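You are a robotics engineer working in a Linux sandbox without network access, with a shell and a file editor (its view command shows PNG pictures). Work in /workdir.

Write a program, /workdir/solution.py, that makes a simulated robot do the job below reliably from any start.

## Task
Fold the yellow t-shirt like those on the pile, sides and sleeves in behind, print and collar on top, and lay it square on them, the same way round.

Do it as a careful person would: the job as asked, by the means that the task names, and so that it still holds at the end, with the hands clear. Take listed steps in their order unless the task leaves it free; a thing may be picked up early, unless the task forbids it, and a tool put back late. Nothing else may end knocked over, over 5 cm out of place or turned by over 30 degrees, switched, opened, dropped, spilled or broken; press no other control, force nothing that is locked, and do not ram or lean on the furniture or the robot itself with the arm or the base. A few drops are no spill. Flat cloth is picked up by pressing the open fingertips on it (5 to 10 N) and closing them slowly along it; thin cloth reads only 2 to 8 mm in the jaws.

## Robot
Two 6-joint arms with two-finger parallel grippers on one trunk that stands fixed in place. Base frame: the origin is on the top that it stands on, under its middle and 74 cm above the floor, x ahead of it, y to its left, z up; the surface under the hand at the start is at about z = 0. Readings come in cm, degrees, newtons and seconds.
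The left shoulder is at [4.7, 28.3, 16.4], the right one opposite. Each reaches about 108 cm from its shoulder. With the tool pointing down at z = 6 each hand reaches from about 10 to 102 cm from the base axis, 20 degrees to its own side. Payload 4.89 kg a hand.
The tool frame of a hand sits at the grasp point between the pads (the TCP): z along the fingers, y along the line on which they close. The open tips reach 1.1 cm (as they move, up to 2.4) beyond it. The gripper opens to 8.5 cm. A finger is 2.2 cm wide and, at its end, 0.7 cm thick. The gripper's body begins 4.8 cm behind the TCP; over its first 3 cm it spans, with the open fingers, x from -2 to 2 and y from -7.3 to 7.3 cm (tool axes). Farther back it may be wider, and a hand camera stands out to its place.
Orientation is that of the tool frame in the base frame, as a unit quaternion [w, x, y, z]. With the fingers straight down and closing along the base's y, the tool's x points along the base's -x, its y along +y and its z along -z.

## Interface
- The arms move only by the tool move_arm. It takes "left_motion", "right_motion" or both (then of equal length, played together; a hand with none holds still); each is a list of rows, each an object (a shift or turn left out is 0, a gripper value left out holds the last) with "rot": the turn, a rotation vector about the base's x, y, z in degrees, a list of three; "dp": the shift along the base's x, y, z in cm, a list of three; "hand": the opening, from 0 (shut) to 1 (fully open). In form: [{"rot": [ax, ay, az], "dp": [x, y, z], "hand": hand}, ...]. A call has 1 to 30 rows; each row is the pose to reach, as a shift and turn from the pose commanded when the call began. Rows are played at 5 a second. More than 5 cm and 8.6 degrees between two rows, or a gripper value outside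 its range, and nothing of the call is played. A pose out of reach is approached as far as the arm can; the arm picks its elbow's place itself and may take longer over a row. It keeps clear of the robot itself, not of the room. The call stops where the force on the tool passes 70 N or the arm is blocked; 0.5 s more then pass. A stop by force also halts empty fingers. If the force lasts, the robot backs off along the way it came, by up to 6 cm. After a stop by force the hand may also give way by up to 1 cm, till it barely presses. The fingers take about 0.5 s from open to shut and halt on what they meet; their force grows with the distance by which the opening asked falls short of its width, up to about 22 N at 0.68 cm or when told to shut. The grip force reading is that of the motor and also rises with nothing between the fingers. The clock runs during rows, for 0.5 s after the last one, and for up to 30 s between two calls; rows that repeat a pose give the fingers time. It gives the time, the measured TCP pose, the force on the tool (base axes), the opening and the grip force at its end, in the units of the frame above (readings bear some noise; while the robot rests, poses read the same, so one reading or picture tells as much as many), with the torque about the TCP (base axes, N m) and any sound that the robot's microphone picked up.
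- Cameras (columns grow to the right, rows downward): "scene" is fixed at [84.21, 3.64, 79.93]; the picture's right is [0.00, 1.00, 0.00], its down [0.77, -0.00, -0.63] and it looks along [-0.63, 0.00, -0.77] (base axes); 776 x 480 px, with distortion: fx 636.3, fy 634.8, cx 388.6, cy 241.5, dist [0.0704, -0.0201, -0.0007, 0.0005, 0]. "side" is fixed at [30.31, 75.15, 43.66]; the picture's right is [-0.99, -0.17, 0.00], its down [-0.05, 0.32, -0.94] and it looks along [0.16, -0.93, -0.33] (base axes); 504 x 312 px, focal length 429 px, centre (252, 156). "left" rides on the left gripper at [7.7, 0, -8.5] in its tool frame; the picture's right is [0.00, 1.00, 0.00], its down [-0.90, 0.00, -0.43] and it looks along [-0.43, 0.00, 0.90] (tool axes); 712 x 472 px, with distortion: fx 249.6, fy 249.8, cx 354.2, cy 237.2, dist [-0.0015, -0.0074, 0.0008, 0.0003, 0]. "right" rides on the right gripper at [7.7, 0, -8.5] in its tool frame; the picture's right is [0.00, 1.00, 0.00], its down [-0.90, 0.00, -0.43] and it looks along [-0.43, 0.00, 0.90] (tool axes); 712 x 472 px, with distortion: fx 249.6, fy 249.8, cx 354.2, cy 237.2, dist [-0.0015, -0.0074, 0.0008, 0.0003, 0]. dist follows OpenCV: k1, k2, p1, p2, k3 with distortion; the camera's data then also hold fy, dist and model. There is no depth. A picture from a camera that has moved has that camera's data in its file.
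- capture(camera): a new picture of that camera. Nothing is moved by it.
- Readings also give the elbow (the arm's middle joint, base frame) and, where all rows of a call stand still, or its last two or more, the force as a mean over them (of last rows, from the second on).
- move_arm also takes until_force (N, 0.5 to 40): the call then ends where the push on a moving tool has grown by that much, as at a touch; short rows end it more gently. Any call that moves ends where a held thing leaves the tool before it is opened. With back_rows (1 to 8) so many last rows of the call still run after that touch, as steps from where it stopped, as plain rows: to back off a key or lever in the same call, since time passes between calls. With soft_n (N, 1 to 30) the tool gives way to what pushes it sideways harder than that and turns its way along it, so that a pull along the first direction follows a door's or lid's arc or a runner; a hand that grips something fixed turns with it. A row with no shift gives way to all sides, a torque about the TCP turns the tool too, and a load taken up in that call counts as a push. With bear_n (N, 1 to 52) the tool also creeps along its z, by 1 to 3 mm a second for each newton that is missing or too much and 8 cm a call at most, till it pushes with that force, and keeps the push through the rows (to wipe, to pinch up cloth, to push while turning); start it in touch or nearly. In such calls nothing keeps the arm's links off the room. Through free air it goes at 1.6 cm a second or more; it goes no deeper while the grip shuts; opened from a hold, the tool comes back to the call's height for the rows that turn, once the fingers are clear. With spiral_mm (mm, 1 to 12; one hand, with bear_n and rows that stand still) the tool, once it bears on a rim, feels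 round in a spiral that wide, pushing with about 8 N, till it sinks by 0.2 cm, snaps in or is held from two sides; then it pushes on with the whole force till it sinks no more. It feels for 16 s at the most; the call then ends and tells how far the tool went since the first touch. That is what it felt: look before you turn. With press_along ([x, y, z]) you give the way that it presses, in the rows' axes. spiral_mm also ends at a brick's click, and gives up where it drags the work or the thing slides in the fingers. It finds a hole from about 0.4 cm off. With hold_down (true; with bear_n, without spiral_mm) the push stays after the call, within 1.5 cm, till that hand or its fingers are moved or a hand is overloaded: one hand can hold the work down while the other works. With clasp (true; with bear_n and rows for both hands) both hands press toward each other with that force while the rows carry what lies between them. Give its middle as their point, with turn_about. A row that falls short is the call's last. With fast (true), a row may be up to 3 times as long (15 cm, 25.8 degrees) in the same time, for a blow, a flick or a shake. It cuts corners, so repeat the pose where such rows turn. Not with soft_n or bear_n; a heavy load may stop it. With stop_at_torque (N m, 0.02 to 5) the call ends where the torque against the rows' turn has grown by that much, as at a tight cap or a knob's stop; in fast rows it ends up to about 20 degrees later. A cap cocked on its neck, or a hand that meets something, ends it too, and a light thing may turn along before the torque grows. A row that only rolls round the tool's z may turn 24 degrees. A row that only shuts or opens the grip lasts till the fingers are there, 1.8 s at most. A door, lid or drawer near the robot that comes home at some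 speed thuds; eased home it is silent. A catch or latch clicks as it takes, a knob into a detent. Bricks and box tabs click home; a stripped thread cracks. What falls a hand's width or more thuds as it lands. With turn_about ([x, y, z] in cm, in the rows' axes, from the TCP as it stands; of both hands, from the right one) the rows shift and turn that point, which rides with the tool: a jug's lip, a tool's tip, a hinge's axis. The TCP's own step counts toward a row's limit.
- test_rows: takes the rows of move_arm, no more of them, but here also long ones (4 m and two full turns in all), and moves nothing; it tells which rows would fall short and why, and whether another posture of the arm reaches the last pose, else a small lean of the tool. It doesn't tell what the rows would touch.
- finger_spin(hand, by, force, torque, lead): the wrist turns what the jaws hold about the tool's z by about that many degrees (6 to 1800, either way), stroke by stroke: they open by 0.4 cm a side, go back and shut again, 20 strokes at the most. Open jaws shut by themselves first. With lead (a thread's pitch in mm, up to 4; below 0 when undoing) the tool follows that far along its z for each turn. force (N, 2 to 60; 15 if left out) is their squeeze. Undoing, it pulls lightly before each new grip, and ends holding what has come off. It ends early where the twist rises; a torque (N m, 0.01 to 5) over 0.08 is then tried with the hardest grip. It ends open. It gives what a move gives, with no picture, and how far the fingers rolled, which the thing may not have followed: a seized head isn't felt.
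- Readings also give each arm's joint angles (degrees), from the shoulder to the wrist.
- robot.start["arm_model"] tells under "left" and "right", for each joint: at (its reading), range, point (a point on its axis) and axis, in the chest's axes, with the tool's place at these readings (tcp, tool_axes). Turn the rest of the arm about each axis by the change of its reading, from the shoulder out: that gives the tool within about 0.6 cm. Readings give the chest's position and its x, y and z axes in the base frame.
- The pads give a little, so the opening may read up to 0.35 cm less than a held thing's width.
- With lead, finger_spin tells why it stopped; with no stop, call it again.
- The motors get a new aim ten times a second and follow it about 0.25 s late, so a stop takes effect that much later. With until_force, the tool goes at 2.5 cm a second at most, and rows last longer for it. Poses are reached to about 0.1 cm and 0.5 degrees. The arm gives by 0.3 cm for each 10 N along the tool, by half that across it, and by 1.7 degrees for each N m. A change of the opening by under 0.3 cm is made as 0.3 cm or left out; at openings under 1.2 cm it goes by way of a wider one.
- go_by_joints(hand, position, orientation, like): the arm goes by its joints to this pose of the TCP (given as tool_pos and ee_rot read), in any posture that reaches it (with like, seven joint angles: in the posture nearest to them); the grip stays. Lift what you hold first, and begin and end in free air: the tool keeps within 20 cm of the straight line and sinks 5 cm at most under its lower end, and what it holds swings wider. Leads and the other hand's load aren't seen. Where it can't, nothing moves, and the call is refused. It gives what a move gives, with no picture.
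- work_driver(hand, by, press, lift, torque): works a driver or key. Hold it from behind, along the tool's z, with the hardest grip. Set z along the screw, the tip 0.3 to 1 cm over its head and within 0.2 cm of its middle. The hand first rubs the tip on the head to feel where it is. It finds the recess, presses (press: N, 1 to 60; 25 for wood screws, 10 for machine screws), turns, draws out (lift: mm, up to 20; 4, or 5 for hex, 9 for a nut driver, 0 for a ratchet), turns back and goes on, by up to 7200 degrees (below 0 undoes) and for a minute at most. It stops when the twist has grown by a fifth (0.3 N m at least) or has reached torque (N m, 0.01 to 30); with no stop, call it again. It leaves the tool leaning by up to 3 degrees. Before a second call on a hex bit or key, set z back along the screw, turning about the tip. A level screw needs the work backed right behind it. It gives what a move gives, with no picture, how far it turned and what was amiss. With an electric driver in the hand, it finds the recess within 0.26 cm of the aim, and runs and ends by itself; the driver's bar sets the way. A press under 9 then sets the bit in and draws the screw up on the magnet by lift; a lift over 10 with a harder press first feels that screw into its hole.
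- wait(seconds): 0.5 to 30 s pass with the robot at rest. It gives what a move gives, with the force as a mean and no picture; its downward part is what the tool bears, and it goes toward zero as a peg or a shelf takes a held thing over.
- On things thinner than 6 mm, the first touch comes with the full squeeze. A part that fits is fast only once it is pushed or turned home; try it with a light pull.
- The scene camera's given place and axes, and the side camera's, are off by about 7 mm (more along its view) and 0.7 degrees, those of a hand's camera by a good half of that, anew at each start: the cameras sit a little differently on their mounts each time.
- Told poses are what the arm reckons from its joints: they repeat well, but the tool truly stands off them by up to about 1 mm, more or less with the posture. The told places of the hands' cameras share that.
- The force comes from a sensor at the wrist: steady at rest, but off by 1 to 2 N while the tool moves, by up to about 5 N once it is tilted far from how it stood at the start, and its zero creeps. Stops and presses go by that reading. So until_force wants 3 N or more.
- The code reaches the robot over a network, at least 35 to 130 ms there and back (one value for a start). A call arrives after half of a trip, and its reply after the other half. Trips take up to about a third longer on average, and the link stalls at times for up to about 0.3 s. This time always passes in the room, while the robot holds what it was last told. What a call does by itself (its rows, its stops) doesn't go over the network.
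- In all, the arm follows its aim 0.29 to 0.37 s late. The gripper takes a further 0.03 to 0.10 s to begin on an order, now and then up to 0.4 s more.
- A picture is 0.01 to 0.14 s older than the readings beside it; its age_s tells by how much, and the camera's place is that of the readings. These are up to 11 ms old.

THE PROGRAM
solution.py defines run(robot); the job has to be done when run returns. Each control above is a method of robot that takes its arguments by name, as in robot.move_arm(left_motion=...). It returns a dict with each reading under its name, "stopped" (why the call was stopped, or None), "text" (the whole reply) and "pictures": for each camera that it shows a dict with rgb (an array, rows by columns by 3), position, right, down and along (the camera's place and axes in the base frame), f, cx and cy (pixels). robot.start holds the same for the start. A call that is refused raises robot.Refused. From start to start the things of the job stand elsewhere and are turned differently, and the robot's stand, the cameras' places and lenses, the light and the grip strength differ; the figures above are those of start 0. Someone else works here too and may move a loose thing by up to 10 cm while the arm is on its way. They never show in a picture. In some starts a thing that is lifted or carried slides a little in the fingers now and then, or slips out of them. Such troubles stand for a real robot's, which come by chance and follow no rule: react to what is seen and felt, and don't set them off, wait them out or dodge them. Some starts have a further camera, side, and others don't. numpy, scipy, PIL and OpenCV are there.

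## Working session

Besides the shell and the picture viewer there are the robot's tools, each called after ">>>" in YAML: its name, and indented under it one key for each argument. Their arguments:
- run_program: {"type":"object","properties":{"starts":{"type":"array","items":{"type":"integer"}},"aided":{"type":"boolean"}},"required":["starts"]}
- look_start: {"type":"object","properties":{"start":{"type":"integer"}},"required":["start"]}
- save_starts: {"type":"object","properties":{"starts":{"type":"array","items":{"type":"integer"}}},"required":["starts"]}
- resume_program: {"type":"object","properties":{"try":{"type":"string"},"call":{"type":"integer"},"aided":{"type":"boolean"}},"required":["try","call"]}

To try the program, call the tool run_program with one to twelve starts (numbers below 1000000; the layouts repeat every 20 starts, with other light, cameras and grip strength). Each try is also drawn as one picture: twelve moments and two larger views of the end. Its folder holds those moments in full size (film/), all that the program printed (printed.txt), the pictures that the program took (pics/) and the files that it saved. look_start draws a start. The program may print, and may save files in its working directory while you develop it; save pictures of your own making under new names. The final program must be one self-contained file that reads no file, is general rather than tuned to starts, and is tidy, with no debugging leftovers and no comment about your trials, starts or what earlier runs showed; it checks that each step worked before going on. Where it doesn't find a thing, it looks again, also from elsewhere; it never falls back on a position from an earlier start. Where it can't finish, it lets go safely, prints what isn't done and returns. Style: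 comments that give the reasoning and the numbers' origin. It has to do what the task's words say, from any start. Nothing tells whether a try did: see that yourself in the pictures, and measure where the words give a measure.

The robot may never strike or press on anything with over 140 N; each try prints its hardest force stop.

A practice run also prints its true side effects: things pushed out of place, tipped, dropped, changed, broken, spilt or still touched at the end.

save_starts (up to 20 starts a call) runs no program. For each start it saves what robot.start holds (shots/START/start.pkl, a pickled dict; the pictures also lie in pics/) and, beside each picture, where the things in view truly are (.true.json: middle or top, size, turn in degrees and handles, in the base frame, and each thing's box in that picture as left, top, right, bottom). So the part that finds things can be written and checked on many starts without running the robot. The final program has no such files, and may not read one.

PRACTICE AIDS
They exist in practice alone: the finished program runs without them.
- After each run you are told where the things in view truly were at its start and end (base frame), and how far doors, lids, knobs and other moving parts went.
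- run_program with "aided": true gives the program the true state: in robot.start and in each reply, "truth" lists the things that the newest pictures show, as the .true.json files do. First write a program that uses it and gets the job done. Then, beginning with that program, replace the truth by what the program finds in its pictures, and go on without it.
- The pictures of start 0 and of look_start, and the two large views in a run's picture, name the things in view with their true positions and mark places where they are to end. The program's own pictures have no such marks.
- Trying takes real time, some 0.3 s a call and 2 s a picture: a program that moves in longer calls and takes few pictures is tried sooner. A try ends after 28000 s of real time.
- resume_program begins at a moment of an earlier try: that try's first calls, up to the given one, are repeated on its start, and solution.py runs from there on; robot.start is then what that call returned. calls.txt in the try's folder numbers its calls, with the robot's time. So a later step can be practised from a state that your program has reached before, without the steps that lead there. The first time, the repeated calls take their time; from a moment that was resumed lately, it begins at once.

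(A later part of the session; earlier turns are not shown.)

```bash
cd /workdir; ls; ls dev; cat dev/core.py
```

```text
__pycache__
dev
pics
runs
shots
solution.py
start0
c2.py
col.py
core.py
devlib.py
e1.py
e10.py
e2.py
e3.py
e4.py
e5.py
e6.py
e7.py
e8.py
e9.py
f1.py
f2.py
f3.py
g1.py
g2.py
g3.py
lay.py
lib0.py
mont.py
see.py
seq.py
t1.py
t2.py
t3.py
t4.py
t5.py
t6.py
t7.py
t8.py
top.py
vis.py
import cv2
import numpy as np
from scipy import ndimage
from scipy.optimize import minimize
from scipy.spatial.transform import Rotation

HANDS = ('left', 'right')
SIDE = {'left': 1, 'right': -1}
OTHER = {'left': 'right', 'right': 'left'}


class Trouble(Exception):
    """A step that can't be done or didn't work."""


# ---------------------------------------------------------------- plane geometry

def unit(angle):
    return np.array([np.cos(np.radians(angle)), np.sin(np.radians(angle))])


def heading(d):
    return np.degrees(np.arctan2(d[1], d[0]))


def wrap(angle):
    return (angle + 180) % 360 - 180


class Frame:
    """Axes on the table: u toward a shirt's collar, v to the left of that."""

    def __init__(self, origin, yaw):
        self.origin, self.yaw = np.array(origin[:2], float), float(yaw)
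        self.u, self.v = unit(yaw), unit(yaw + 90)

    def __call__(self, u, v):
        return self.origin + np.multiply.outer(u, self.u) + np.multiply.outer(v, self.v)

    def local(self, xy):
        d = np.asarray(xy)[..., :2] - self.origin
        return np.stack([d @ self.u, d @ self.v], -1)

    def moved(self, u=0., v=0., turn=0.):
        return Frame(self(u, v), self.yaw + turn)


# ---------------------------------------------------------------- hand poses
# A pose is seven numbers: the place of the shut fingertips (x, y, z), the yaw (the
# jaws close across it and the camera sits behind it), the lean (where the fingers
# point away from straight down, x and y in degrees) and the opening in cm.

TIP = 2.4        # the shut fingertips reach this far beyond the TCP
JAWS = 8.52      # the full opening
YAW, OPEN = 3, 6
DOWN = Rotation.from_quat([0, 1, 0, 0])


def pose(xy, z, yaw, lean=(0., 0.), opening=0.):
    return np.array([xy[0], xy[1], z, yaw, lean[0], lean[1], opening], float)


def altered(p, shift=(0., 0.), rise=0., **values):
    q = p + np.r_[shift, rise, 0, 0, 0, 0]
    for name, value in values.items():
        q[{'z': 2, 'yaw': YAW, 'lean': slice(4, 6), 'opening': OPEN}[name]] = value
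    return q


def turn_of(p):
    zero = np.zeros_like(p[..., 0])
    lean = Rotation.from_rotvec(np.stack([p[..., 5], -p[..., 4], zero], -1), degrees=True)
    return lean * Rotation.from_rotvec(np.stack([zero, zero, p[..., YAW]], -1), degrees=True) * DOWN


def tcp_of(p):
    return p[..., :3] - turn_of(p).apply([0, 0, TIP])


def rows_through(ways, step):
    """Cuts the hands' waypoints into rows of equal count, within the limits of a row."""
    rows = {hand: [] for hand in ways}
    for k in range(1, len(next(iter(ways.values())))):
        legs = {hand: (way[k - 1], way[k]) for hand, way in ways.items()}
        count = max(max(np.linalg.norm(b[:3] - a[:3]) / step,
                        np.hypot(b[YAW] - a[YAW], np.linalg.norm(b[4:6] - a[4:6])) / 7.5,
                        abs(b[OPEN] - a[OPEN]) / 3, 1) for a, b in legs.values())
        for hand, (a, b) in legs.items():
            rows[hand].extend(np.linspace(a, b, int(np.ceil(count - 1e-6)) + 1)[1:])
    return {hand: np.array(r) for hand, r in rows.items()}


# ---------------------------------------------------------------- room for the arms

class Arm:
    """One arm, elbow up, as a chain of balls. Its lengths come from the arm model."""

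    # The hand in its tool frame (x, y, z, radius): body, wrist, camera and the box opposite.
    HAND = np.array([[0, 0, -8.5, 3.8], [0, 0, -12, 4.2], [0, 0, -16, 4.4], [0, 0, -20, 4.2],
                     [0, 0, -24, 4.3], [0, 0, -26.5, 4.3], [7.7, 0, -8.8, 2.3], [5, 0, -11, 1.3],
                     [-3.3, 0, -9.5, 2.0], [-3.3, 0, -12, 2.0]])
    # One finger: y when shut, y gained per cm of opening, z, radius.
    FINGER = np.array([[0.1, 0.5, 1.2, 1.2], [0.8, 0.5, -1.3, 1.3], [2.7, 0.3, -4.6, 2.1],
                       [4.0, 0.14, -7.0, 2.1]])

    def __init__(self, model, chest):
        point = np.array(model['point']) + chest
        self.base = point[0]
        radial = point[6] - point[5]
        across = unit(heading(radial) + 90)
        self.shoulder_out = (point[1] - point[0])[:2] @ across
        self.wrist_out = (point[5] - point[0])[:2] @ across
        self.upper = np.hypot((point[3] - point[1])[:2] @ unit(heading(radial)), point[3][2] - point[1][2])
        self.fore = np.linalg.norm(point[4] - point[3])
        self.link = np.linalg.norm(radial[:2])
        self.tool = point[5][2] - (model['tcp'][2] + chest[2])
        self.spin_limit = model['range'][6][1]

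    def posture(self, poses):
        """Balls of the hand and of the links, spare reach in cm, and the last joint's angle."""
        axes = turn_of(poses).as_matrix()
        tcp = poses[:, :3] - TIP * axes[:, :, 2]
        wrist = tcp - self.tool * axes[:, :, 2]
        away = (wrist - self.base)[:, :2]
        far = np.linalg.norm(away, axis=1)
        swing = np.arctan2(away[:, 1], away[:, 0]) - np.arcsin(np.clip(self.wrist_out / far, -1, 1))
        radial = np.c_[np.cos(swing), np.sin(swing), 0 * swing]
        across = np.c_[-np.sin(swing), np.cos(swing), 0 * swing]
        link = np.cross(axes[:, :, 2], across)
        link /= np.linalg.norm(link, axis=1)[:, None]
        knee = wrist - self.link * link
        end = knee - self.wrist_out * across
        out, up = np.sum((end - self.base) * radial, 1), end[:, 2] - self.base[2]
        span = np.hypot(out, up)
        rise = np.arctan2(up, out) + np.arccos(np.clip(
            (self.upper ** 2 + span ** 2 - self.fore ** 2) / (2 * self.upper * span), -1, 1))
        elbow = self.base + self.upper * (np.cos(rise)[:, None] * radial + np.outer(np.sin(rise), [0, 0, 1]))
        spare = np.minimum.reduce([self.upper + self.fore - 1 - span, span - 14, far - abs(self.wrist_out) - 2])
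        spin = np.degrees(np.arctan2(-np.sum(link * axes[:, :, 1], 1), -np.sum(link * axes[:, :, 0], 1)))

        def chain(a, b, count, radius):
            t = np.linspace(0, 1, count)[None, :, None]
            return np.dstack([a[:, None] + t * (b - a)[:, None], np.full((len(a), count), radius)])

        local = np.tile(self.HAND, (len(poses), 1, 1))
        for sign in (1, -1):
            finger = np.tile(self.FINGER, (len(poses), 1, 1))
            finger[:, :, 1] = sign * (finger[:, :, 0] + finger[:, :, 1] * poses[:, OPEN, None])
            finger[:, :, 0] = 0
            local = np.hstack([local, finger])
        hand = np.dstack([tcp[:, None] + local[:, :, :3] @ axes.transpose(0, 2, 1), local[:, :, 3]])
        foot, side = self.base + 0 * tcp, self.shoulder_out * across
        root = np.hstack([chain(foot * [1, 1, 0.1], foot, 4, 7.0), chain(foot, foot + 1.1 * side, 4, 6.2),
                          chain(foot + side, elbow + side, 9, 5.4)])
        links = np.hstack([chain(elbow + 1.1 * side, elbow, 4, 6.0), chain(elbow, end, 10, 4.2),
                           chain(end - 0.1 * (knee - end), knee, 4, 4.2), chain(knee - 2 * link, wrist, 4, 4.3)])
        return hand, links, root, spare, spin


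def gap(a, b):
    """The least distance between two sets of balls, row by row."""
    d = np.linalg.norm(a[:, :, None, :3] - b[:, None, :, :3], axis=-1)
    return (d - a[:, :, None, 3] - b[:, None, :, 3]).min((1, 2))


# The camera mast between the arms, measured in the side pictures: its foot, the plate
# on that, and the pole, which leans back.
MAST = np.array([[0, 0, 1.5, 5.3], [0, 0, 5, 4.2]] + [[x, 0, 9.5, 3.2] for x in (-8.5, -5, -1.5, 2, 5.2)]
                + [[-0.24 * (z - 10), 0, z, 2.2] for z in range(13, 85, 3)])
HOVER = 12.      # fingertips this high clear the pile with a shirt on it


class Arms:
    """Moves the two hands, and only where there is room."""

    def __init__(self, robot):
        self.robot, self.reading = robot, robot.start
        chest = np.array(robot.start['chest position'])
        self.arm = {hand: Arm(robot.start['arm_model'][hand], chest) for hand in HANDS}
        self.walls = []      # (outward direction, distance)
        self.asked = {hand: robot.start[hand + '_grip_width'] for hand in HANDS}
        self.dice = np.random.default_rng(0)

    def now(self, hand):
        w, x, y, z = self.reading[hand + '_ee_rot']
        turn = Rotation.from_quat([x, y, z, w])
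        along = turn.apply([0, 0, 1])
        lean = np.degrees(np.arccos(min(1, -along[2]))) * unit(heading(along))
        upright = turn_of(pose((0, 0), 0, 0, lean)).inv() * turn
        tip = np.array(self.reading[hand + '_tool_pos']) + TIP * along
        return pose(tip, tip[2], -heading(upright.apply([1, 0, 0])), lean, self.asked[hand])

    def width(self, hand):
        return self.reading[hand + '_grip_width']

    def margins(self, rows):
        """The room left along these rows, in cm, by kind. A hand left out isn't counted."""
        found, balls = {}, {}
        for hand, poses in rows.items():
            tool, links, root, spare, spin = self.arm[hand].posture(poses)
            moving = np.hstack([tool, links])
            balls[hand] = np.hstack([moving, root])
            found[hand + ' reach'] = spare.min()
            spin = np.degrees(np.unwrap(np.radians(spin)))
            found[hand + ' wrist'] = (self.arm[hand].spin_limit - 3 - abs(spin).max()) / 4
            found[hand + ' own arm'] = gap(tool, root).min() - 1
            found[hand + ' table'] = (links[:, :, 2] - links[:, :, 3]).min() - 1
            found[hand + ' mast'] = gap(balls[hand], MAST[None]).min() - 1
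            for outward, distance in self.walls:
                found[hand + ' wall'] = min(found.get(hand + ' wall', 99),
                                            (distance - moving[:, :, :2] @ outward - moving[:, :, 3]).min() - 1)
        if len(balls) == 2:
            found['other arm'] = gap(balls['left'], balls['right']).min() - 1
        return found

    def room(self, rows):
        return min(self.margins(rows).values())

    def move(self, ways, step=4., **options):
        """Takes the hands through their waypoints, and checks that they got there."""
        starts = {hand: self.now(hand) for hand in ways}
        ways = {hand: np.atleast_2d(way).copy() for hand, way in ways.items()}
        for hand, way in ways.items():
            starts[hand][YAW] = way[0, YAW] - self.yaw_change(hand, starts[hand], way[0])
        rows = rows_through({hand: np.vstack([starts[hand], way]) for hand, way in ways.items()}, step)
        count = len(next(iter(rows.values())))
        for part in np.array_split(np.arange(count), int(np.ceil(count / 30))):
            motions = {}
            for hand, poses in rows.items():
                here = self.now(hand)
                shifts = tcp_of(poses[part]) - tcp_of(here)
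                turns = (turn_of(poses[part]) * turn_of(here).inv()).as_rotvec(degrees=True)
                motions[hand + '_motion'] = [
                    {'dp': shift.tolist(), 'rot': turn.tolist(), 'hand': float(np.clip(p[OPEN] / JAWS, 0, 1))}
                    for shift, turn, p in zip(shifts, turns, poses[part])]
                self.asked[hand] = poses[part[-1], OPEN]
            self.reading = self.robot.move_arm(**motions, **options)
            self.note(options)
            if self.reading['stopped']:
                if 'until_force' in options:
                    return
                raise Trouble('the move was stopped: ' + self.reading['stopped'])
            for hand, poses in rows.items():
                if np.linalg.norm(self.now(hand)[:2] - poses[part[-1], :2]) > 1.5:
                    raise Trouble(f'the {hand} hand fell short')

    def note(self, options):
        pass

    def yaw_change(self, hand, a, b):
        """The turn from one yaw to another, the way round that the last joint allows."""
        short = wrap(b[YAW] - a[YAW])
        way = np.linspace(a, altered(b, yaw=a[YAW] + short), 12)
        spin = np.degrees(np.unwrap(np.radians(self.arm[hand].posture(way)[4])))
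        return short - 360 * np.sign(short) * (abs(spin[-1]) > 180)

    def route(self, starts, goals, vias):
        """Waypoints for both hands, with the yaw running on without jumps."""
        ways = {}
        for hand in HANDS:
            way = [starts[hand]]
            for p in [via[hand] for via in vias] + [goals[hand]]:
                way.append(altered(p, yaw=way[-1][YAW] + self.yaw_change(hand, way[-1], p)))
            ways[hand] = np.array(way)
        return ways

    def plan_travel(self, starts, goals):
        """A free way to the goals: straight if there is room, else by random places between."""
        need = min(1.5, *(self.room({h: ends[h][None] for h in HANDS}) - 0.3 for ends in (starts, goals)))
        best, found = None, 0
        for trial in range(400):
            vias = []
            for k in range(0 if trial == 0 else 1 + (trial > 120)):
                via = {}
                for hand in HANDS:
                    a, b = starts[hand], goals[hand]
                    p = a + self.dice.choice([0, 0.5, 1]) * (altered(b, yaw=a[YAW] + self.yaw_change(hand, a, b)) - a)
                    if self.dice.random() < 0.8:
                        p = altered(p, self.dice.normal([0, 10 * SIDE[hand]], 10), self.dice.uniform(0, 15))
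                        p[4:6] *= self.dice.random()
                    via[hand] = p
                vias.append(via)
            ways = self.route(starts, goals, vias)
            rows = rows_through(ways, 4.)
            if (best is None or len(rows['left']) < best[0]) and self.room(rows) >= need:
                best, found = (len(rows['left']), ways), found + 1
                if trial == 0:
                    break
            if best is not None and trial > 60:
                break
        if best is None:
            raise Trouble('no free way for the arms')
        return best[1]

    def travel(self, goals):
        """Goes through free air. A hand without a goal stays, or steps aside if it has to."""
        lifted = {hand: altered(self.now(hand), z=max(self.now(hand)[2], HOVER)) for hand in HANDS}
        ends = {hand: altered(goals[hand], z=max(goals[hand][2], HOVER)) if hand in goals else lifted[hand]
                for hand in HANDS}
        ways = self.plan_travel(lifted, ends)
        self.move({hand: np.vstack([ways[hand], altered(ways[hand][-1], z=goals.get(hand, ends[hand])[2])])
                   for hand in HANDS}, step=4.5)

    def picture(self, camera):
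        return self.robot.capture(camera=camera)['pictures'][camera]
```

```bash
cd /workdir; cat dev/see.py; cat dev/devlib.py
```

```text
# ---------------------------------------------------------------- seeing

def pixels(picture, points):
    """Column and row of points in a picture; far outside it for those it can't show."""
    d = points - np.array(picture['position'])
    depth = np.maximum(d @ np.array(picture['along']), 1e-6)
    x, y = d @ np.array(picture['right']) / depth, d @ np.array(picture['down']) / depth
    r2 = x * x + y * y
    seen = r2 < 3.2      # beyond the picture's corners the lens formula folds back
    r2 = np.where(seen, r2, 0)
    k1, k2, p1, p2, k3 = picture.get('dist', [0] * 5)
    grow = 1 + k1 * r2 + k2 * r2 ** 2 + k3 * r2 ** 3
    column = picture['f'] * (x * grow + 2 * p1 * x * y + p2 * (r2 + 2 * x * x)) + picture['cx']
    row = picture.get('fy', picture['f']) * (y * grow + p1 * (r2 + 2 * y * y) + 2 * p2 * x * y) + picture['cy']
    return np.where(seen, column, -99).astype('f4'), np.where(seen, row, -99).astype('f4')


class TopView:
    """A picture laid onto a level plane, as a grid of yellow cloth and of teal table.

    Colours are taken as shares of the brightness, so that shadows don't count. What is
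    neither (an arm, the print, anything outside the picture) counts for nothing.
    """

    def __init__(self, picture, centre, reach, z, cell=0.2):
        self.cell = cell
        steps = np.arange(-reach, reach, cell)
        self.xy = np.dstack(np.meshgrid(centre[0] + steps, centre[1] + steps, indexing='ij'))
        places = pixels(picture, np.dstack([self.xy, np.full(self.xy.shape[:2], z)]))
        rgb = cv2.remap(cv2.GaussianBlur(picture['rgb'], (0, 0), 0.8), *places, cv2.INTER_LINEAR).astype('f4')
        self.lit = rgb.sum(2) > 110
        self.shares = rgb / (rgb.sum(2, keepdims=True) + 1)
        r, g, b = self.shares.transpose(2, 0, 1)
        self.cloth = self.lit & (r - b > 0.09) & (g - b > 0.11) & (abs(g - r + 0.07) < 0.12)
        # g + b - 2r is 0.18 or more on the table and 0.11 at most on the grey-green wall.
        self.table = self.lit & (g + b - 2 * r > 0.145) & (b - r > 0.03) & (b - g < 0.06)
        self.vote = self.cloth.astype('f4') - self.table

    def sample(self, grid, xy):
        return ndimage.map_coordinates(grid, ((xy - self.xy[0, 0]) / self.cell).T, order=1)

    def patch(self, near):
        """The patch of cloth nearest to a place, with its print filled in."""
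        solid = ndimage.binary_fill_holes(ndimage.binary_closing(self.cloth, iterations=2))
        labels, _ = ndimage.label(ndimage.binary_opening(solid, iterations=2))
        large = (labels > 0) & (np.bincount(labels.ravel())[labels] * self.cell ** 2 > 60)
        if not large.any():
            return None
        return labels == labels[large][np.argmin(np.linalg.norm(self.xy[large] - near, axis=1))]


# The left half of the flat shirt's outline (u from the hem, v from the middle): hem,
# armpit, the sleeve's two corners, shoulder, collar. Measured in the hand pictures.
HALF_SHIRT = np.array([[0, 15.05], [23.4, 15.1], [21.6, 18.8], [30.3, 24.0], [36.2, 12.7], [39.5, 5.0], [38.5, 2.0]])
NECK = 38.5
MIDDLE = 20.     # u of the flat shirt's middle
FOLD = 8.7       # v of the side folds: the shirts on the pile are 18 wide, and a fold bulges


def outline(folded=()):
    """Points 1 cm apart round the shirt, and their outward directions; folded sides are cut off."""
    corners = np.vstack([HALF_SHIRT * [1, -1], HALF_SHIRT[::-1]])
    points = np.vstack([np.linspace(a, b, int(np.linalg.norm(b - a)), endpoint=False)
                        for a, b in zip(corners, np.roll(corners, -1, 0))])
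    along = np.roll(points, -1, 0) - np.roll(points, 1, 0)
    outward = along[:, ::-1] * [1, -1] / np.linalg.norm(along, axis=1)[:, None]
    keep = np.all([side * points[:, 1] < FOLD - 2 for side in folded] + [points[:, 0] > -1], axis=0)
    return points[keep], outward[keep]


def contrast(view, votes, frame, rim, width):
    """At each point of an outline: 1 with cloth inside and table outside, 0 where it isn't seen."""
    points, outward = rim
    inside, outside = (view.sample(votes, frame(*(points + s * width * outward).T)) for s in (-1, 1))
    return (inside - outside) / 2


def fit_outline(views, frame, rim, blurs=(2.5, 1., 0.3)):
    """Shifts and turns an outline till it lies on the cloth's edge, from coarse to fine."""
    def placed(x):
        return frame.moved(MIDDLE + x[0], x[1], 3 * x[2]).moved(-MIDDLE)

    for blur in blurs:
        votes = [cv2.GaussianBlur(view.vote, (0, 0), blur / view.cell) for view in views]
        best = minimize(lambda x: -sum(contrast(view, v, placed(x), rim, blur).sum() for view, v in zip(views, votes)),
                        np.zeros(3), method='Nelder-Mead',
                        options={'initial_simplex': blur * np.eye(4, 3, -1), 'xatol': 0.02, 'fatol': 0.02})
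        frame = placed(best.x)
    return frame


def agreement(views, frame, rim, slack=1.3):
    """The shares of an outline that the views confirm, and that they deny."""
    points, outward = rim
    confirmed = np.any([contrast(view, view.vote, frame, rim, slack) > 0.9 for view in views], axis=0)
    denied = np.any([(view.sample(view.vote, frame(*(points - slack * outward).T)) < -0.9)
                     | (view.sample(view.vote, frame(*(points + slack * outward).T)) > 0.9) for view in views], axis=0)
    return confirmed.mean(), (denied & ~confirmed).mean()


def search_shirt(views):
    """The place and turn at which the flat shirt's shape covers most cloth and least table."""
    votes = np.clip(sum(view.vote for view in views), -1, 1)
    cell = views[0].cell
    half = int(32 / cell)
    corners = np.vstack([HALF_SHIRT * [1, -1], HALF_SHIRT[::-1]]) - [MIDDLE, 0]
    best = (-np.inf, None)
    for yaw in range(-180, 180, 6):
        shape = np.zeros((2 * half + 1, 2 * half + 1), 'f4')
        cv2.fillPoly(shape, [np.int32(Frame((0, 0), yaw)(*corners.T)[:, ::-1] / cell + half + 0.5)], 1)
        score = cv2.filter2D(votes, -1, shape, borderType=cv2.BORDER_CONSTANT)
        at = np.unravel_index(score.argmax(), score.shape)
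        if score[at] > best[0]:
            best = (score[at], Frame(views[0].xy[at], yaw).moved(-MIDDLE))
    return best[1]


def find_wall(views):
    """The wall stands at the table's far edge: the line ahead with table before it and none behind."""
    table = np.any([ndimage.binary_opening(view.table, iterations=2) for view in views], axis=0)
    labels, _ = ndimage.label(table | np.any([view.cloth for view in views], axis=0))
    table &= labels == np.bincount(labels[table]).argmax()
    other = np.any([view.lit & ~view.table & ~view.cloth for view in views], axis=0) & ~table
    rim = views[0].xy[table & ndimage.binary_dilation(other, iterations=2)]
    best = (0, None)
    for angle in range(-60, 61):
        distance = np.percentile(views[0].xy[table] @ unit(angle), 99.8)
        support = np.sum(abs(rim @ unit(angle) - distance + 0.5) < 1.5) / distance ** 2
        if distance > 30 and support > best[0]:
            best = (support, (unit(angle), distance))
    return best[1]


class Box:
    """The rectangle of a folded shirt or a strip. Its frame lies in its middle."""

    def __init__(self, view, patch, yaw):
        # Four times the direction of an edge is the same for all four sides.
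        soft = cv2.GaussianBlur(patch.astype('f4'), (0, 0), 0.8 / view.cell)
        slope = np.gradient(soft, axis=0) + 1j * np.gradient(soft, axis=1)
        turn = np.degrees(np.angle(np.sum(slope ** 4 * np.exp(-4j * np.radians(yaw))))) / 4
        frame = Frame(view.xy[patch].mean(0), yaw + turn)
        points = frame.local(view.xy[patch])
        low, high = np.zeros(2), np.zeros(2)
        for axis in (0, 1):
            # Each side lies at the median of the ends of the middle slices.
            cuts = np.linspace(*np.percentile(points[:, 1 - axis], [12, 88]), 12)
            slices = [points[abs(points[:, 1 - axis] - cut) < 0.4, axis] for cut in cuts]
            low[axis], high[axis] = np.median([(s.min(), s.max()) for s in slices if len(s)], axis=0)
        self.frame = frame.moved(*(low + high) / 2)
        self.length, self.width = high - low
        beyond = np.maximum(low - points, points - high).max(1)
        self.stray = np.sort(beyond)[-int(0.5 / view.cell ** 2)]      # the outermost half cm2 is noise
        self.fill = np.sum(beyond <= 0) * view.cell ** 2 / (self.length * self.width)
        self.framed = np.mean(view.table[ndimage.binary_dilation(patch, iterations=5)
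                                         & ~ndimage.binary_dilation(patch, iterations=3)])
        # The print is what differs in colour from the rest.
        core = ndimage.binary_erosion(patch, iterations=5)
        odd = np.linalg.norm(view.shares - np.median(view.shares[patch], axis=0), axis=2) > 0.1
        odd = ndimage.binary_opening(core & odd & view.lit, iterations=2)
        self.print_area = odd.sum() * view.cell ** 2
        self.print_at = view.xy[odd].mean(0) if odd.any() else self.frame.origin

    def collar_yaw(self):
        """The flowers sit below the middle, so the collar lies the other way."""
        return self.frame.yaw + 90 * round(wrap(heading(self.frame.origin - self.print_at) - self.frame.yaw) / 90)


# ---------------------------------------------------------------- DEV
import builtins, time, traceback
np.set_printoptions(precision=2, suppress=True, linewidth=200, legacy='1.25')
_log = open('log.txt', 'w')
def print(*a): builtins.print(*a, file=_log, flush=True)
def _note(s, options):
    l = s.reading
    import sys
    print(f"[{l['time_s']:.1f}] {sys._getframe(2).f_code.co_name}", *([l['stopped'][:90]] if l.get('stopped') else []), *[f"| {h[0]} {s.now(h)[:4].round(1)} F{np.array(l[h+'_ft_force'])} w{l[h+'_grip_width']} g{l[h+'_gripper_force']}" for h in HANDS])
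    if l.get('truth'): s.truth = l['truth']
Arms.note = _note
def things(A, name): return [o for o in getattr(A, 'truth', A.robot.start.get('truth')) if o['name'] == name]
def true_shirt(A):
    sh = things(A, 'yellow t-shirt')[0]; c = np.array(sh['own_corners'])[:, :2]; hem = (c[0] + c[1]) / 2
    return Frame(hem, heading(np.array(sh['neck'][:2]) - hem))
def true_reframe(A):
    sh = things(A, 'yellow t-shirt')[0]; c = np.array(sh['own_corners'][0][:2]); n = np.array(sh['neck'][:2])
    return Frame(n, heading(n - c) - heading([38.55, 15.05])).moved(-38.55)
def true_pile(A):
    p = max(things(A, 'folded yellow t-shirt'), key=lambda o: o['centre'][2]); return Frame(p['centre'], p['yaw'] + 90)
def report(A, F, tag=''):
    sh = things(A, 'yellow t-shirt')[0]; f = lambda c: np.r_[F.local(c), c[2]].round(1)
    print('   TRUTH', tag, 'own', *[f(c) for c in sh['own_corners']], 'neck', f(sh['neck']), 'top', sh['top_z'], 'open', sh['lies_open'])
def variant(robot):
    xs = [61.69, 53.41, 51.82, 57.56, 66.81, 59.53, 50.09, 56.32, 60.01, 49.88, 65.88, 64.84]
    return int(np.argmin([abs(x - robot.start['left_tool_pos'][0]) for x in xs]))
def run(robot):
    t0 = time.time()
    try: main(robot)
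    except Exception: print(traceback.format_exc()[-700:])
    print('real', time.time() - t0)
```

```bash
cd /workdir; cat dev/g1.py; cat dev/g3.py; cat dev/e10.py
```

```text
def project(c, P):
    d = np.asarray(P, float) - np.array(c['position']); z = d @ np.array(c['along']); x = d @ np.array(c['right']) / z; y = d @ np.array(c['down']) / z
    k1, k2, p1, p2, k3 = c.get('dist', [0] * 5); r2 = x * x + y * y; s = 1 + k1 * r2 + k2 * r2 * r2 + k3 * r2 ** 3
    xd = x * s + 2 * p1 * x * y + p2 * (r2 + 2 * x * x); yd = y * s + p1 * (r2 + 2 * y * y) + 2 * p2 * x * y
    bad = (z <= 0) | (r2 > 3.2)
    return np.where(bad, -1e4, c['f'] * xd + c['cx']), np.where(bad, -1e4, c.get('fy', c['f']) * yd + c['cy'])
def extent(c, F, z, ur=(10, 45), vr=(-14, 14)):
    im = cv2.GaussianBlur(c['rgb'], (0, 0), 0.8).astype('f4'); s = im.sum(2) + 1
    m = (((im[..., 0] - im[..., 2]) / s > 0.09) & ((im[..., 1] - im[..., 2]) / s > 0.11) & (s > 120)).astype('f4')
    U, V = np.meshgrid(np.arange(*ur, 0.1), np.arange(*vr, 0.1), indexing='ij')
    x, y = project(c, np.dstack([F(U, V), U * 0 + z]))
    M = cv2.remap(m, x.astype('f4'), y.astype('f4'), cv2.INTER_LINEAR) > 0.5
    us = U[:, 0][M.sum(1) > 60]; vs = V[0][M.sum(0) > 80]
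    return us.min(), us.max(), vs.min(), vs.max()
def sind(a): return np.sin(np.radians(a))
def cosd(a): return np.cos(np.radians(a))
def bite(edge, inward, yaw, inset, tilt=0., z=0., gap=0.8):
    """open and shut pose of a pinch at an edge"""
    w = min(8.4, (inset + gap) / cosd(tilt)); short = 1.3 * (w / JAWS) ** 3
    a = pose(edge + inward * (w / 2 * cosd(tilt) - gap + short * sind(tilt)), z + (w / 2 + 0.7) * sind(tilt) - short * cosd(tilt), yaw, inward * tilt, w)
    b = pose(edge + inward * ((w - 0.25) * cosd(tilt) - gap), z + 0.95 * sind(tilt), yaw, inward * tilt, 0)
    return a, b
def pinch(A, bites, force=7, travel=True):
    if travel: A.travel({h: altered(a, rise=5) for h, (a, b) in bites.items()})
    A.move({h: altered(a, rise=0.7) for h, (a, b) in bites.items()}, step=2.5)
    A.move({h: [altered(a, rise=0.2)] * 4 for h, (a, b) in bites.items()}, bear_n=force, press_along=[0, 0, -1])
    n = 8; ways = {}
    for h, (a, b) in bites.items():
        b = altered(b, z=b[2] + A.now(h)[2] - a[2]); a = altered(a, z=A.now(h)[2])
        ways[h] = [a + (b - a) * min(1, i / n) for i in range(1, n + 3)]
    A.move(ways, bear_n=force, press_along=[0, 0, -1])
def let_go(A, hands, opening=2.8, back=4.):
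    ways = {}
    for h in hands:
        p = A.now(h); tilt = np.linalg.norm(p[4:6]); d = p[4:6] / max(tilt, 1e-6)
        a = altered(p, rise=opening / 2 * sind(tilt) * 0.9, opening=opening)
        b = altered(a, -d * back * cosd(90 - tilt - 20), back * sind(90 - tilt - 20))
        c = altered(b, -d, z=max(HOVER, b[2] + 5), lean=p[4:6] * 0.3)
        ways[h] = [p + (a - p) / 3, p + (a - p) * 2 / 3, a, a, (a + b) / 2, b, c]
    A.move(ways, step=2.5)
def side_plan(F, sg, V):
    near, far = ('left', 'right') if sg > 0 else ('right', 'left')
    ns = -unit(F.yaw + sg * (90 + 31))
    bites = {near: bite(F(27.8, sg * 22.5), ns, F.yaw + sg * 31, V['sins']), far: bite(F(V['uh'], sg * 15.05), -sg * F.v, F.yaw, V['ins'])}
    ways = {}
    for h, (a, b) in bites.items():
        u, v0 = F.local(b[:2]); v0 = abs(v0); v1 = 2 * V['vf'] - v0 + (V['sloop'] if h == near else V['loop']); rad = (v0 - v1) / 2; ways[h] = []
        for t in np.linspace(0, 1, 15)[1:]:
            y = F.yaw + (sg * 31 * (1 - 2 * t) if h == near else 0)
            ways[h].append(pose(F(u, sg * ((v0 + v1) / 2 + rad * np.cos(np.pi * t))), 0.2 + (rad + 1) * np.sin(np.pi * t) * (V['sh'] if h == near else V['h']) + V['zend'] * t, y, sg * unit(y + 90) * V['tilt'] * t))
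    return bites, ways
def half_plan(F, V):
    bites = {h: bite(F(0, SIDE[h] * V['hv']), F.u, F.yaw - SIDE[h] * 90, V['hins']) for h in HANDS}; ways = {}
    for h, (a, b) in bites.items():
        u0, v = F.local(b[:2]); u1 = V['hu']; rad = (u1 - u0) / 2
        ways[h] = [pose(F((u0 + u1) / 2 - rad * np.cos(np.pi * t), v), 0.2 + rad * np.sin(np.pi * t) * V['hh'] + 2 * t, b[YAW], -F.u * V['htilt'] * t) for t in np.linspace(0, 1, 23)[1:]]
    return bites, ways
def fold(A, plan):
    bites, ways = plan
    pinch(A, bites); A.move(ways); let_go(A, ways)
def turn_plan(B, W, G, top, V, s=-1, us=None):
    """s: the side that is held"""
    us = us or {'right': (V['un'], 0), 'left': (V['uf'], 180)}
    bites = {h: bite(B(u, s * W / 2), -s * B.v, B.yaw + y, V['pins'], V['ptilt']) for h, (u, y) in us.items()}
    L = W - V['pins'] + V['dl']; H = L + top + 2.5; lift, carry, lay = {}, {}, {}; dy = wrap(G.yaw - B.yaw)
    for h, (u, y) in us.items():
        v = B.local(bites[h][1][:2])[1]; v0 = s * (W / 2 + V['over']); v1 = s * (W / 2 - L)
        lift[h] = [pose(B(u, v - s * L * 0.6 * (1 - cosd(a))), 0.4 + H * sind(a), B.yaw + y, -s * B.v * V['ptilt'] * (1 - a / 90)) for a in np.linspace(0, 90, 11)[1:]]
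        lay[h] = [pose(G(u, v0 + (v1 - v0) * sind(a)), top + V['lz'] + (L + V['dz'] - V['lz']) * cosd(a), B.yaw + dy + y, s * G.v * (V['ltilt0'] + (V['ltilt'] - V['ltilt0']) * a / 90)) for a in np.linspace(0, 90, 16)]
        carry[h] = [altered(lay[h][0], z=H), lay[h][0]]
    return bites, lift, carry, lay
def page_turn(A, plan):
    bites, lift, carry, lay = plan
    pinch(A, bites); [A.picture(h) for h in bites]
    A.move(lift); A.picture('side'); A.move(carry, step=3); A.picture('side'); A.move(lay); A.picture('side'); A.picture('right')
    let_go(A, lay)
def carry_plan(B, W, G, top, V):
    bites = {h: bite(B(V['um'], SIDE[h] * W / 2), -SIDE[h] * B.v, B.yaw, V['cins'], V['ctilt']) for h in HANDS}; lift, carry = {}, {}; dy = wrap(G.yaw - B.yaw)
    for h, (a, b) in bites.items():
        u, v = B.local(b[:2]); at = lambda Fr, z: pose(Fr(u, v + SIDE[h] * V['spread']), z, Fr.yaw, -SIDE[h] * Fr.v * V['ctilt2'])
        lift[h] = [at(B, top + V['ch'])]
        carry[h] = [at(Frame(B.origin + t * (G.origin - B.origin), B.yaw + t * dy), top + V['ch']) for t in np.linspace(0, 1, 8)[1:]] + [at(Frame(G.origin, B.yaw + dy), top + V['lz'])]
    return bites, lift, carry
def flat_carry(A, plan):
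    bites, lift, carry = plan
    pinch(A, bites); [A.picture(h) for h in bites]
    A.move(lift, step=2); A.picture('side'); A.picture('right'); A.move(carry, step=3); A.picture('right'); let_go(A, carry)
def measure(A, F, u, hand='left', z=1.3):
    s = SIDE[hand]
    A.travel({hand: pose(F(u, 0), 24, F.yaw, -8 * F.u, JAWS), OTHER[hand]: pose(F(u - 5, -s * 26), 22, F.yaw, opening=3)})
    u0, u1, v0, v1 = extent(A.picture(hand), F, z, ur=(u - 16, u + 16)); print('extent', u0, u1, v0, v1)
    return F.moved(u0, (v0 + v1) / 2), u1 - u0, v1 - v0
def final_look(A, P):
    A.travel({'right': pose(P(4, 0), 20, P.yaw, -12 * P.u, JAWS), 'left': pose((35, 15), 22, 0, opening=3)}); A.picture('right')
    A.travel({'right': pose(P(0, 17), 6, P.yaw - 90, -P.v * 30, JAWS)}); A.picture('right')
    report(A, P, 'end')
BASE = dict(ins=2.7, sins=2.9, vf=9.0, h=0.9, sh=0.5, tilt=40, loop=1.0, sloop=1.8, uh=2.5, zend=1.3, hins=3.0, hv=6.5, hu=33.5, hh=0.8, htilt=30,
            ptilt=30, pins=4.5, un=2.8, uf=15.8, dl=0, over=2, dz=-0.5, lz=1.2, ltilt0=15, ltilt=40, um=10, spread=0, ch=5, cins=4, ctilt=30, ctilt2=45)

import itertools
def plan_room(A, plan):
    b = plan[0]; ways = {h: np.vstack([b[h][0], b[h][1]] + [w[h] for w in plan[1:]]) for h in b}
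    m = A.margins(rows_through(ways, 6)); k = min(m, key=m.get); return m[k], k
def spin(A, centre, turn, force, hand='left', shift=(0, 0), opening=JAWS, yaw0=None):
    az = heading(centre - A.arm[hand].base[:2]); y0 = az - turn / 2 if yaw0 is None else yaw0
    p = pose(centre, 4.5, y0, opening=opening)
    A.travel({hand: p, OTHER[hand]: pose((30, -SIDE[hand] * 30), 22, 0, opening=3)})
    A.move({hand: altered(p, z=0.2)}, step=1.5)
    A.move({hand: [altered(p, z=-0.2)] * 6}, bear_n=force, press_along=[0, 0, -1])
    p = altered(p, z=A.now(hand)[2])
    for k in (1, 2):
        A.move({hand: [altered(p, np.array(shift) * t, yaw=y0 + turn * t, z=A.now(hand)[2]) for t in np.linspace(k / 2 - 0.5, k / 2, 5)[1:]]}, bear_n=force, press_along=[0, 0, -1])
    A.picture(hand)
    for k in range(2):
        try: A.move({hand: altered(A.now(hand), z=HOVER)}); break
        except Trouble as e: print(e)
def collar_plan(F, V):
    bites = {h: bite(F(38.2, SIDE[h] * 6.7), -F.u, F.yaw - SIDE[h] * 90, V['kins']) for h in HANDS}; ways = {}
    for h, (a, b) in bites.items():
        u0, v = F.local(b[:2]); u1 = V['ku']; rad = (u0 - u1) / 2
        ways[h] = [pose(F((u0 + u1) / 2 + rad * np.cos(np.pi * t), v), 0.2 + rad * np.sin(np.pi * t) * V['hh'] + 2 * t, b[YAW], F.u * V['htilt'] * t) for t in np.linspace(0, 1, 23)[1:]]
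    return bites, ways
def end_plan(B, G, top, V, flip, cap, ls, rs):
    """B, G: origin at the fold edge, u to the collar"""
    away = B.yaw + (180 if flip else 0); dy = wrap(G.yaw - away); L = V['L']; out = {'left': ls, 'right': rs}
    bites = {h: bite(B(L, SIDE[h] * V['ev'] * (-1 if flip else 1)), -B.u, away - SIDE[h] * 90, V['eins'], V['etilt']) for h in HANDS}
    R = L - V['eins'] * 0.75; H = R + top + 3; lift, carry, lay = {}, {}, {}
    for h, (a, b) in bites.items():
        lift[h] = [pose(b[:2] - B.u * R * 0.6 * (1 - cosd(a)), b[2] + (H - b[2]) * sind(a), b[YAW], b[4:6] * (1 - a / 90)) for a in np.linspace(0, 90, 11)[1:]]
        lay[h] = [pose(G(-V['over'] + (R + V['end'] + V['over']) * sind(a), SIDE[h] * (V['ev'] + V['spread'])), top + V['lz'] + (R + V['dz'] - V['lz']) * cosd(a), b[YAW] + dy,
                       -G.u * (V['lt0'] + (min(V['ltilt'], cap if h == 'left' else 99) - V['lt0']) * a / 90) - SIDE[h] * G.v * out[h]) for a in np.linspace(0, 90, 17)]
        carry[h] = [altered(lay[h][0], z=H)]
    return bites, lift, carry, lay
def end_carry(A, plan, V):
    bites, lift, carry, lay = plan
    pinch(A, bites); A.picture('right')
    A.move(lift); A.picture('side'); A.picture('right'); A.move(carry, step=2.5); A.move(lay, step=2.5); A.picture('right')
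    let_go(A, lay, 3.0, V['back'])
def flat_plan(B, W, G, top, V, ls, rs, cl):
    bites = {h: bite(B(V['um'], SIDE[h] * W / 2), -SIDE[h] * B.v, B.yaw + (cl if h == 'left' else 0), V['cins'], V['ctilt']) for h in HANDS}; lift, carry = {}, {}; dy = wrap(G.yaw - B.yaw)
    out = {'left': ls, 'right': rs}
    for h, (a, b) in bites.items():
        u, v = B.local(b[:2]); at = lambda Fr, z, s=0: pose(Fr(u, v + SIDE[h] * s), z, b[YAW] + Fr.yaw - B.yaw, -SIDE[h] * Fr.v * out[h])
        lift[h] = [at(B, top + V['ch'], V['spread'])]
        carry[h] = [at(Frame(B.origin + t * (G.origin - B.origin), B.yaw + t * dy), top + V['ch'], V['spread']) for t in np.linspace(0, 1, 8)[1:]] + [at(Frame(G.origin, B.yaw + dy), top + V['lz'], V['spread2'])]
    return bites, lift, carry
def look(A, F, u, yaw, hand='right', z=1.3):
    s = SIDE[hand]
    A.travel({hand: pose(F(u, 0), 24, yaw, -8 * unit(yaw), JAWS), OTHER[hand]: pose(F(u, 0) + unit(yaw + 90) * -s * 26 - 5 * unit(yaw), 22, yaw, opening=3)})
    c = A.picture(hand); F = F.moved(u); best = None
    im = cv2.GaussianBlur(c['rgb'], (0, 0), 0.8).astype('f4'); s = im.sum(2) + 1
    m = (((im[..., 0] - im[..., 2]) / s > 0.09) & ((im[..., 1] - im[..., 2]) / s > 0.11) & (s > 120)).astype('f4')
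    U, V = np.meshgrid(np.arange(-17, 17, 0.2), np.arange(-17, 17, 0.2), indexing='ij'); x, y = project(c, np.dstack([F(U, V), U * 0 + z]))
    M = cv2.remap(m, x.astype('f4'), y.astype('f4'), cv2.INTER_LINEAR) > 0.5
    from scipy.ndimage import binary_fill_holes; M = binary_fill_holes(cv2.morphologyEx(M.astype('u1'), cv2.MORPH_CLOSE, np.ones((5, 5))))
    n, lab = cv2.connectedComponents(M.astype('u1')); M = lab == lab[85, 85]; pts = F(U[M], V[M])
    for t in np.arange(-35, 35):
        lo, hi = np.percentile(F.moved(turn=t).local(pts), [1, 99], axis=0); lo -= 0.2; hi += 0.2
        if best is None or np.prod(hi - lo) < best[0]: best = np.prod(hi - lo), t, lo, hi
    _, t, lo, hi = best; print('box', t, lo, hi)
    return F.moved(turn=t).moved(lo[0], (lo[1] + hi[1]) / 2), *(hi - lo)
BASE.update(kins=3.8, ku=3.5, force=4, ev=6.7, eins=4, etilt=20, over=2, end=0, spread=0, spread2=0.8, lz=1.2, dz=-0.5, lt0=0, ltilt=40, back=4.5, seq='S2', last='end', vf=8.7)

def foldedge_plan(B, G, top, V, cap, ls, rs):
    """the fold edge lies far from the robot, and is laid toward it"""
    away = B.yaw + 180; dy = wrap(G.yaw - away); L = V['L']; out = {'left': ls, 'right': rs}
    bites = {h: bite(B(0, -SIDE[h] * V['ev']), B.u, away - SIDE[h] * 90, V['eins'], V['etilt']) for h in HANDS}
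    held = V['eins'] * 0.75; R = L - held; H = R + top + 3; lift, carry, lay = {}, {}, {}
    for h, (a, b) in bites.items():
        lift[h] = [pose(b[:2] + B.u * R * 0.6 * (1 - cosd(a)), b[2] + (H - b[2]) * sind(a), b[YAW], b[4:6] * (1 - a / 90)) for a in np.linspace(0, 90, 11)[1:]]
        lay[h] = [pose(G(L + V['over'] - (R + V['end'] + V['over']) * sind(a), SIDE[h] * (V['ev'] + V['spread'])), top + V['lz'] + (R + V['dz'] - V['lz']) * cosd(a), b[YAW] + dy,
                       G.u * min(V['ltilt'], cap if h == 'right' else 99) * a / 90 - SIDE[h] * G.v * out[h]) for a in np.linspace(0, 90, 17)]
        carry[h] = [altered(lay[h][0], z=H)]
    return bites, lift, carry, lay
BASE.update(force=8, kins=4.3, ku=4)
SPOTS = dict(A={'left': (28, 11, 0), 'right': (28, -11, 0)}, B={'left': (20, 10, -90), 'right': (20, -10, 90)}, C={'left': (29, 10, -45), 'right': (9, -9, -45)}, D={'right': (21, 0, 0)}, E={'left': (19, 11, -45), 'right': (19, -11, 45)}, F={'left': (24, 12, -70), 'right': (24, -12, 70)})
VARS = [dict(spot=s, force=f) for f in (4, 8) for s in 'ABCDEF']
def drag(A, F, G, V):
    spots = SPOTS[V['spot']]; at = lambda Fr, h, z: pose(Fr(*spots[h][:2]), z, Fr.yaw + spots[h][2], opening=JAWS)
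    goals = {h: at(F, h, 3) for h in spots}
    if len(goals) == 1: goals['left'] = pose((30, 35), 22, 0)
    A.travel(goals); A.move({h: at(F, h, -0.5) for h in spots}, step=2)
    A.move({h: [at(F, h, -0.9)] * 5 for h in spots}, bear_n=V['force'], press_along=[0, 0, -1])
    c0, c1 = F(20, 0), G(20, 0)
    A.move({h: [at(Frame(c0 + t * (c1 - c0), F.yaw + t * wrap(G.yaw - F.yaw)).moved(-20), h, A.now(h)[2]) for t in np.linspace(0, 1, 15)[1:]] for h in spots}, bear_n=V['force'], press_along=[0, 0, -1])
    for k in range(3):
        try: A.move({h: altered(A.now(h), z=HOVER) for h in spots}); break
        except Trouble as e: print(e)
    A.travel({'right': pose(G(24, 0), 32, G.yaw, -10 * G.u, JAWS), 'left': pose(G(15, 32), 25, 0)}); A.picture('right'); report(A, G)
def main(robot):
    A = Arms(robot); F = true_shirt(A); V = VARS[variant(robot)]; print(V)
    drag(A, F, F.moved(7, 10), V); F = true_shirt(A)
    drag(A, F, F.moved(20, 0, -35).moved(-20), V); F = true_shirt(A)
    drag(A, F, Frame((17, 3), 0), V)
```

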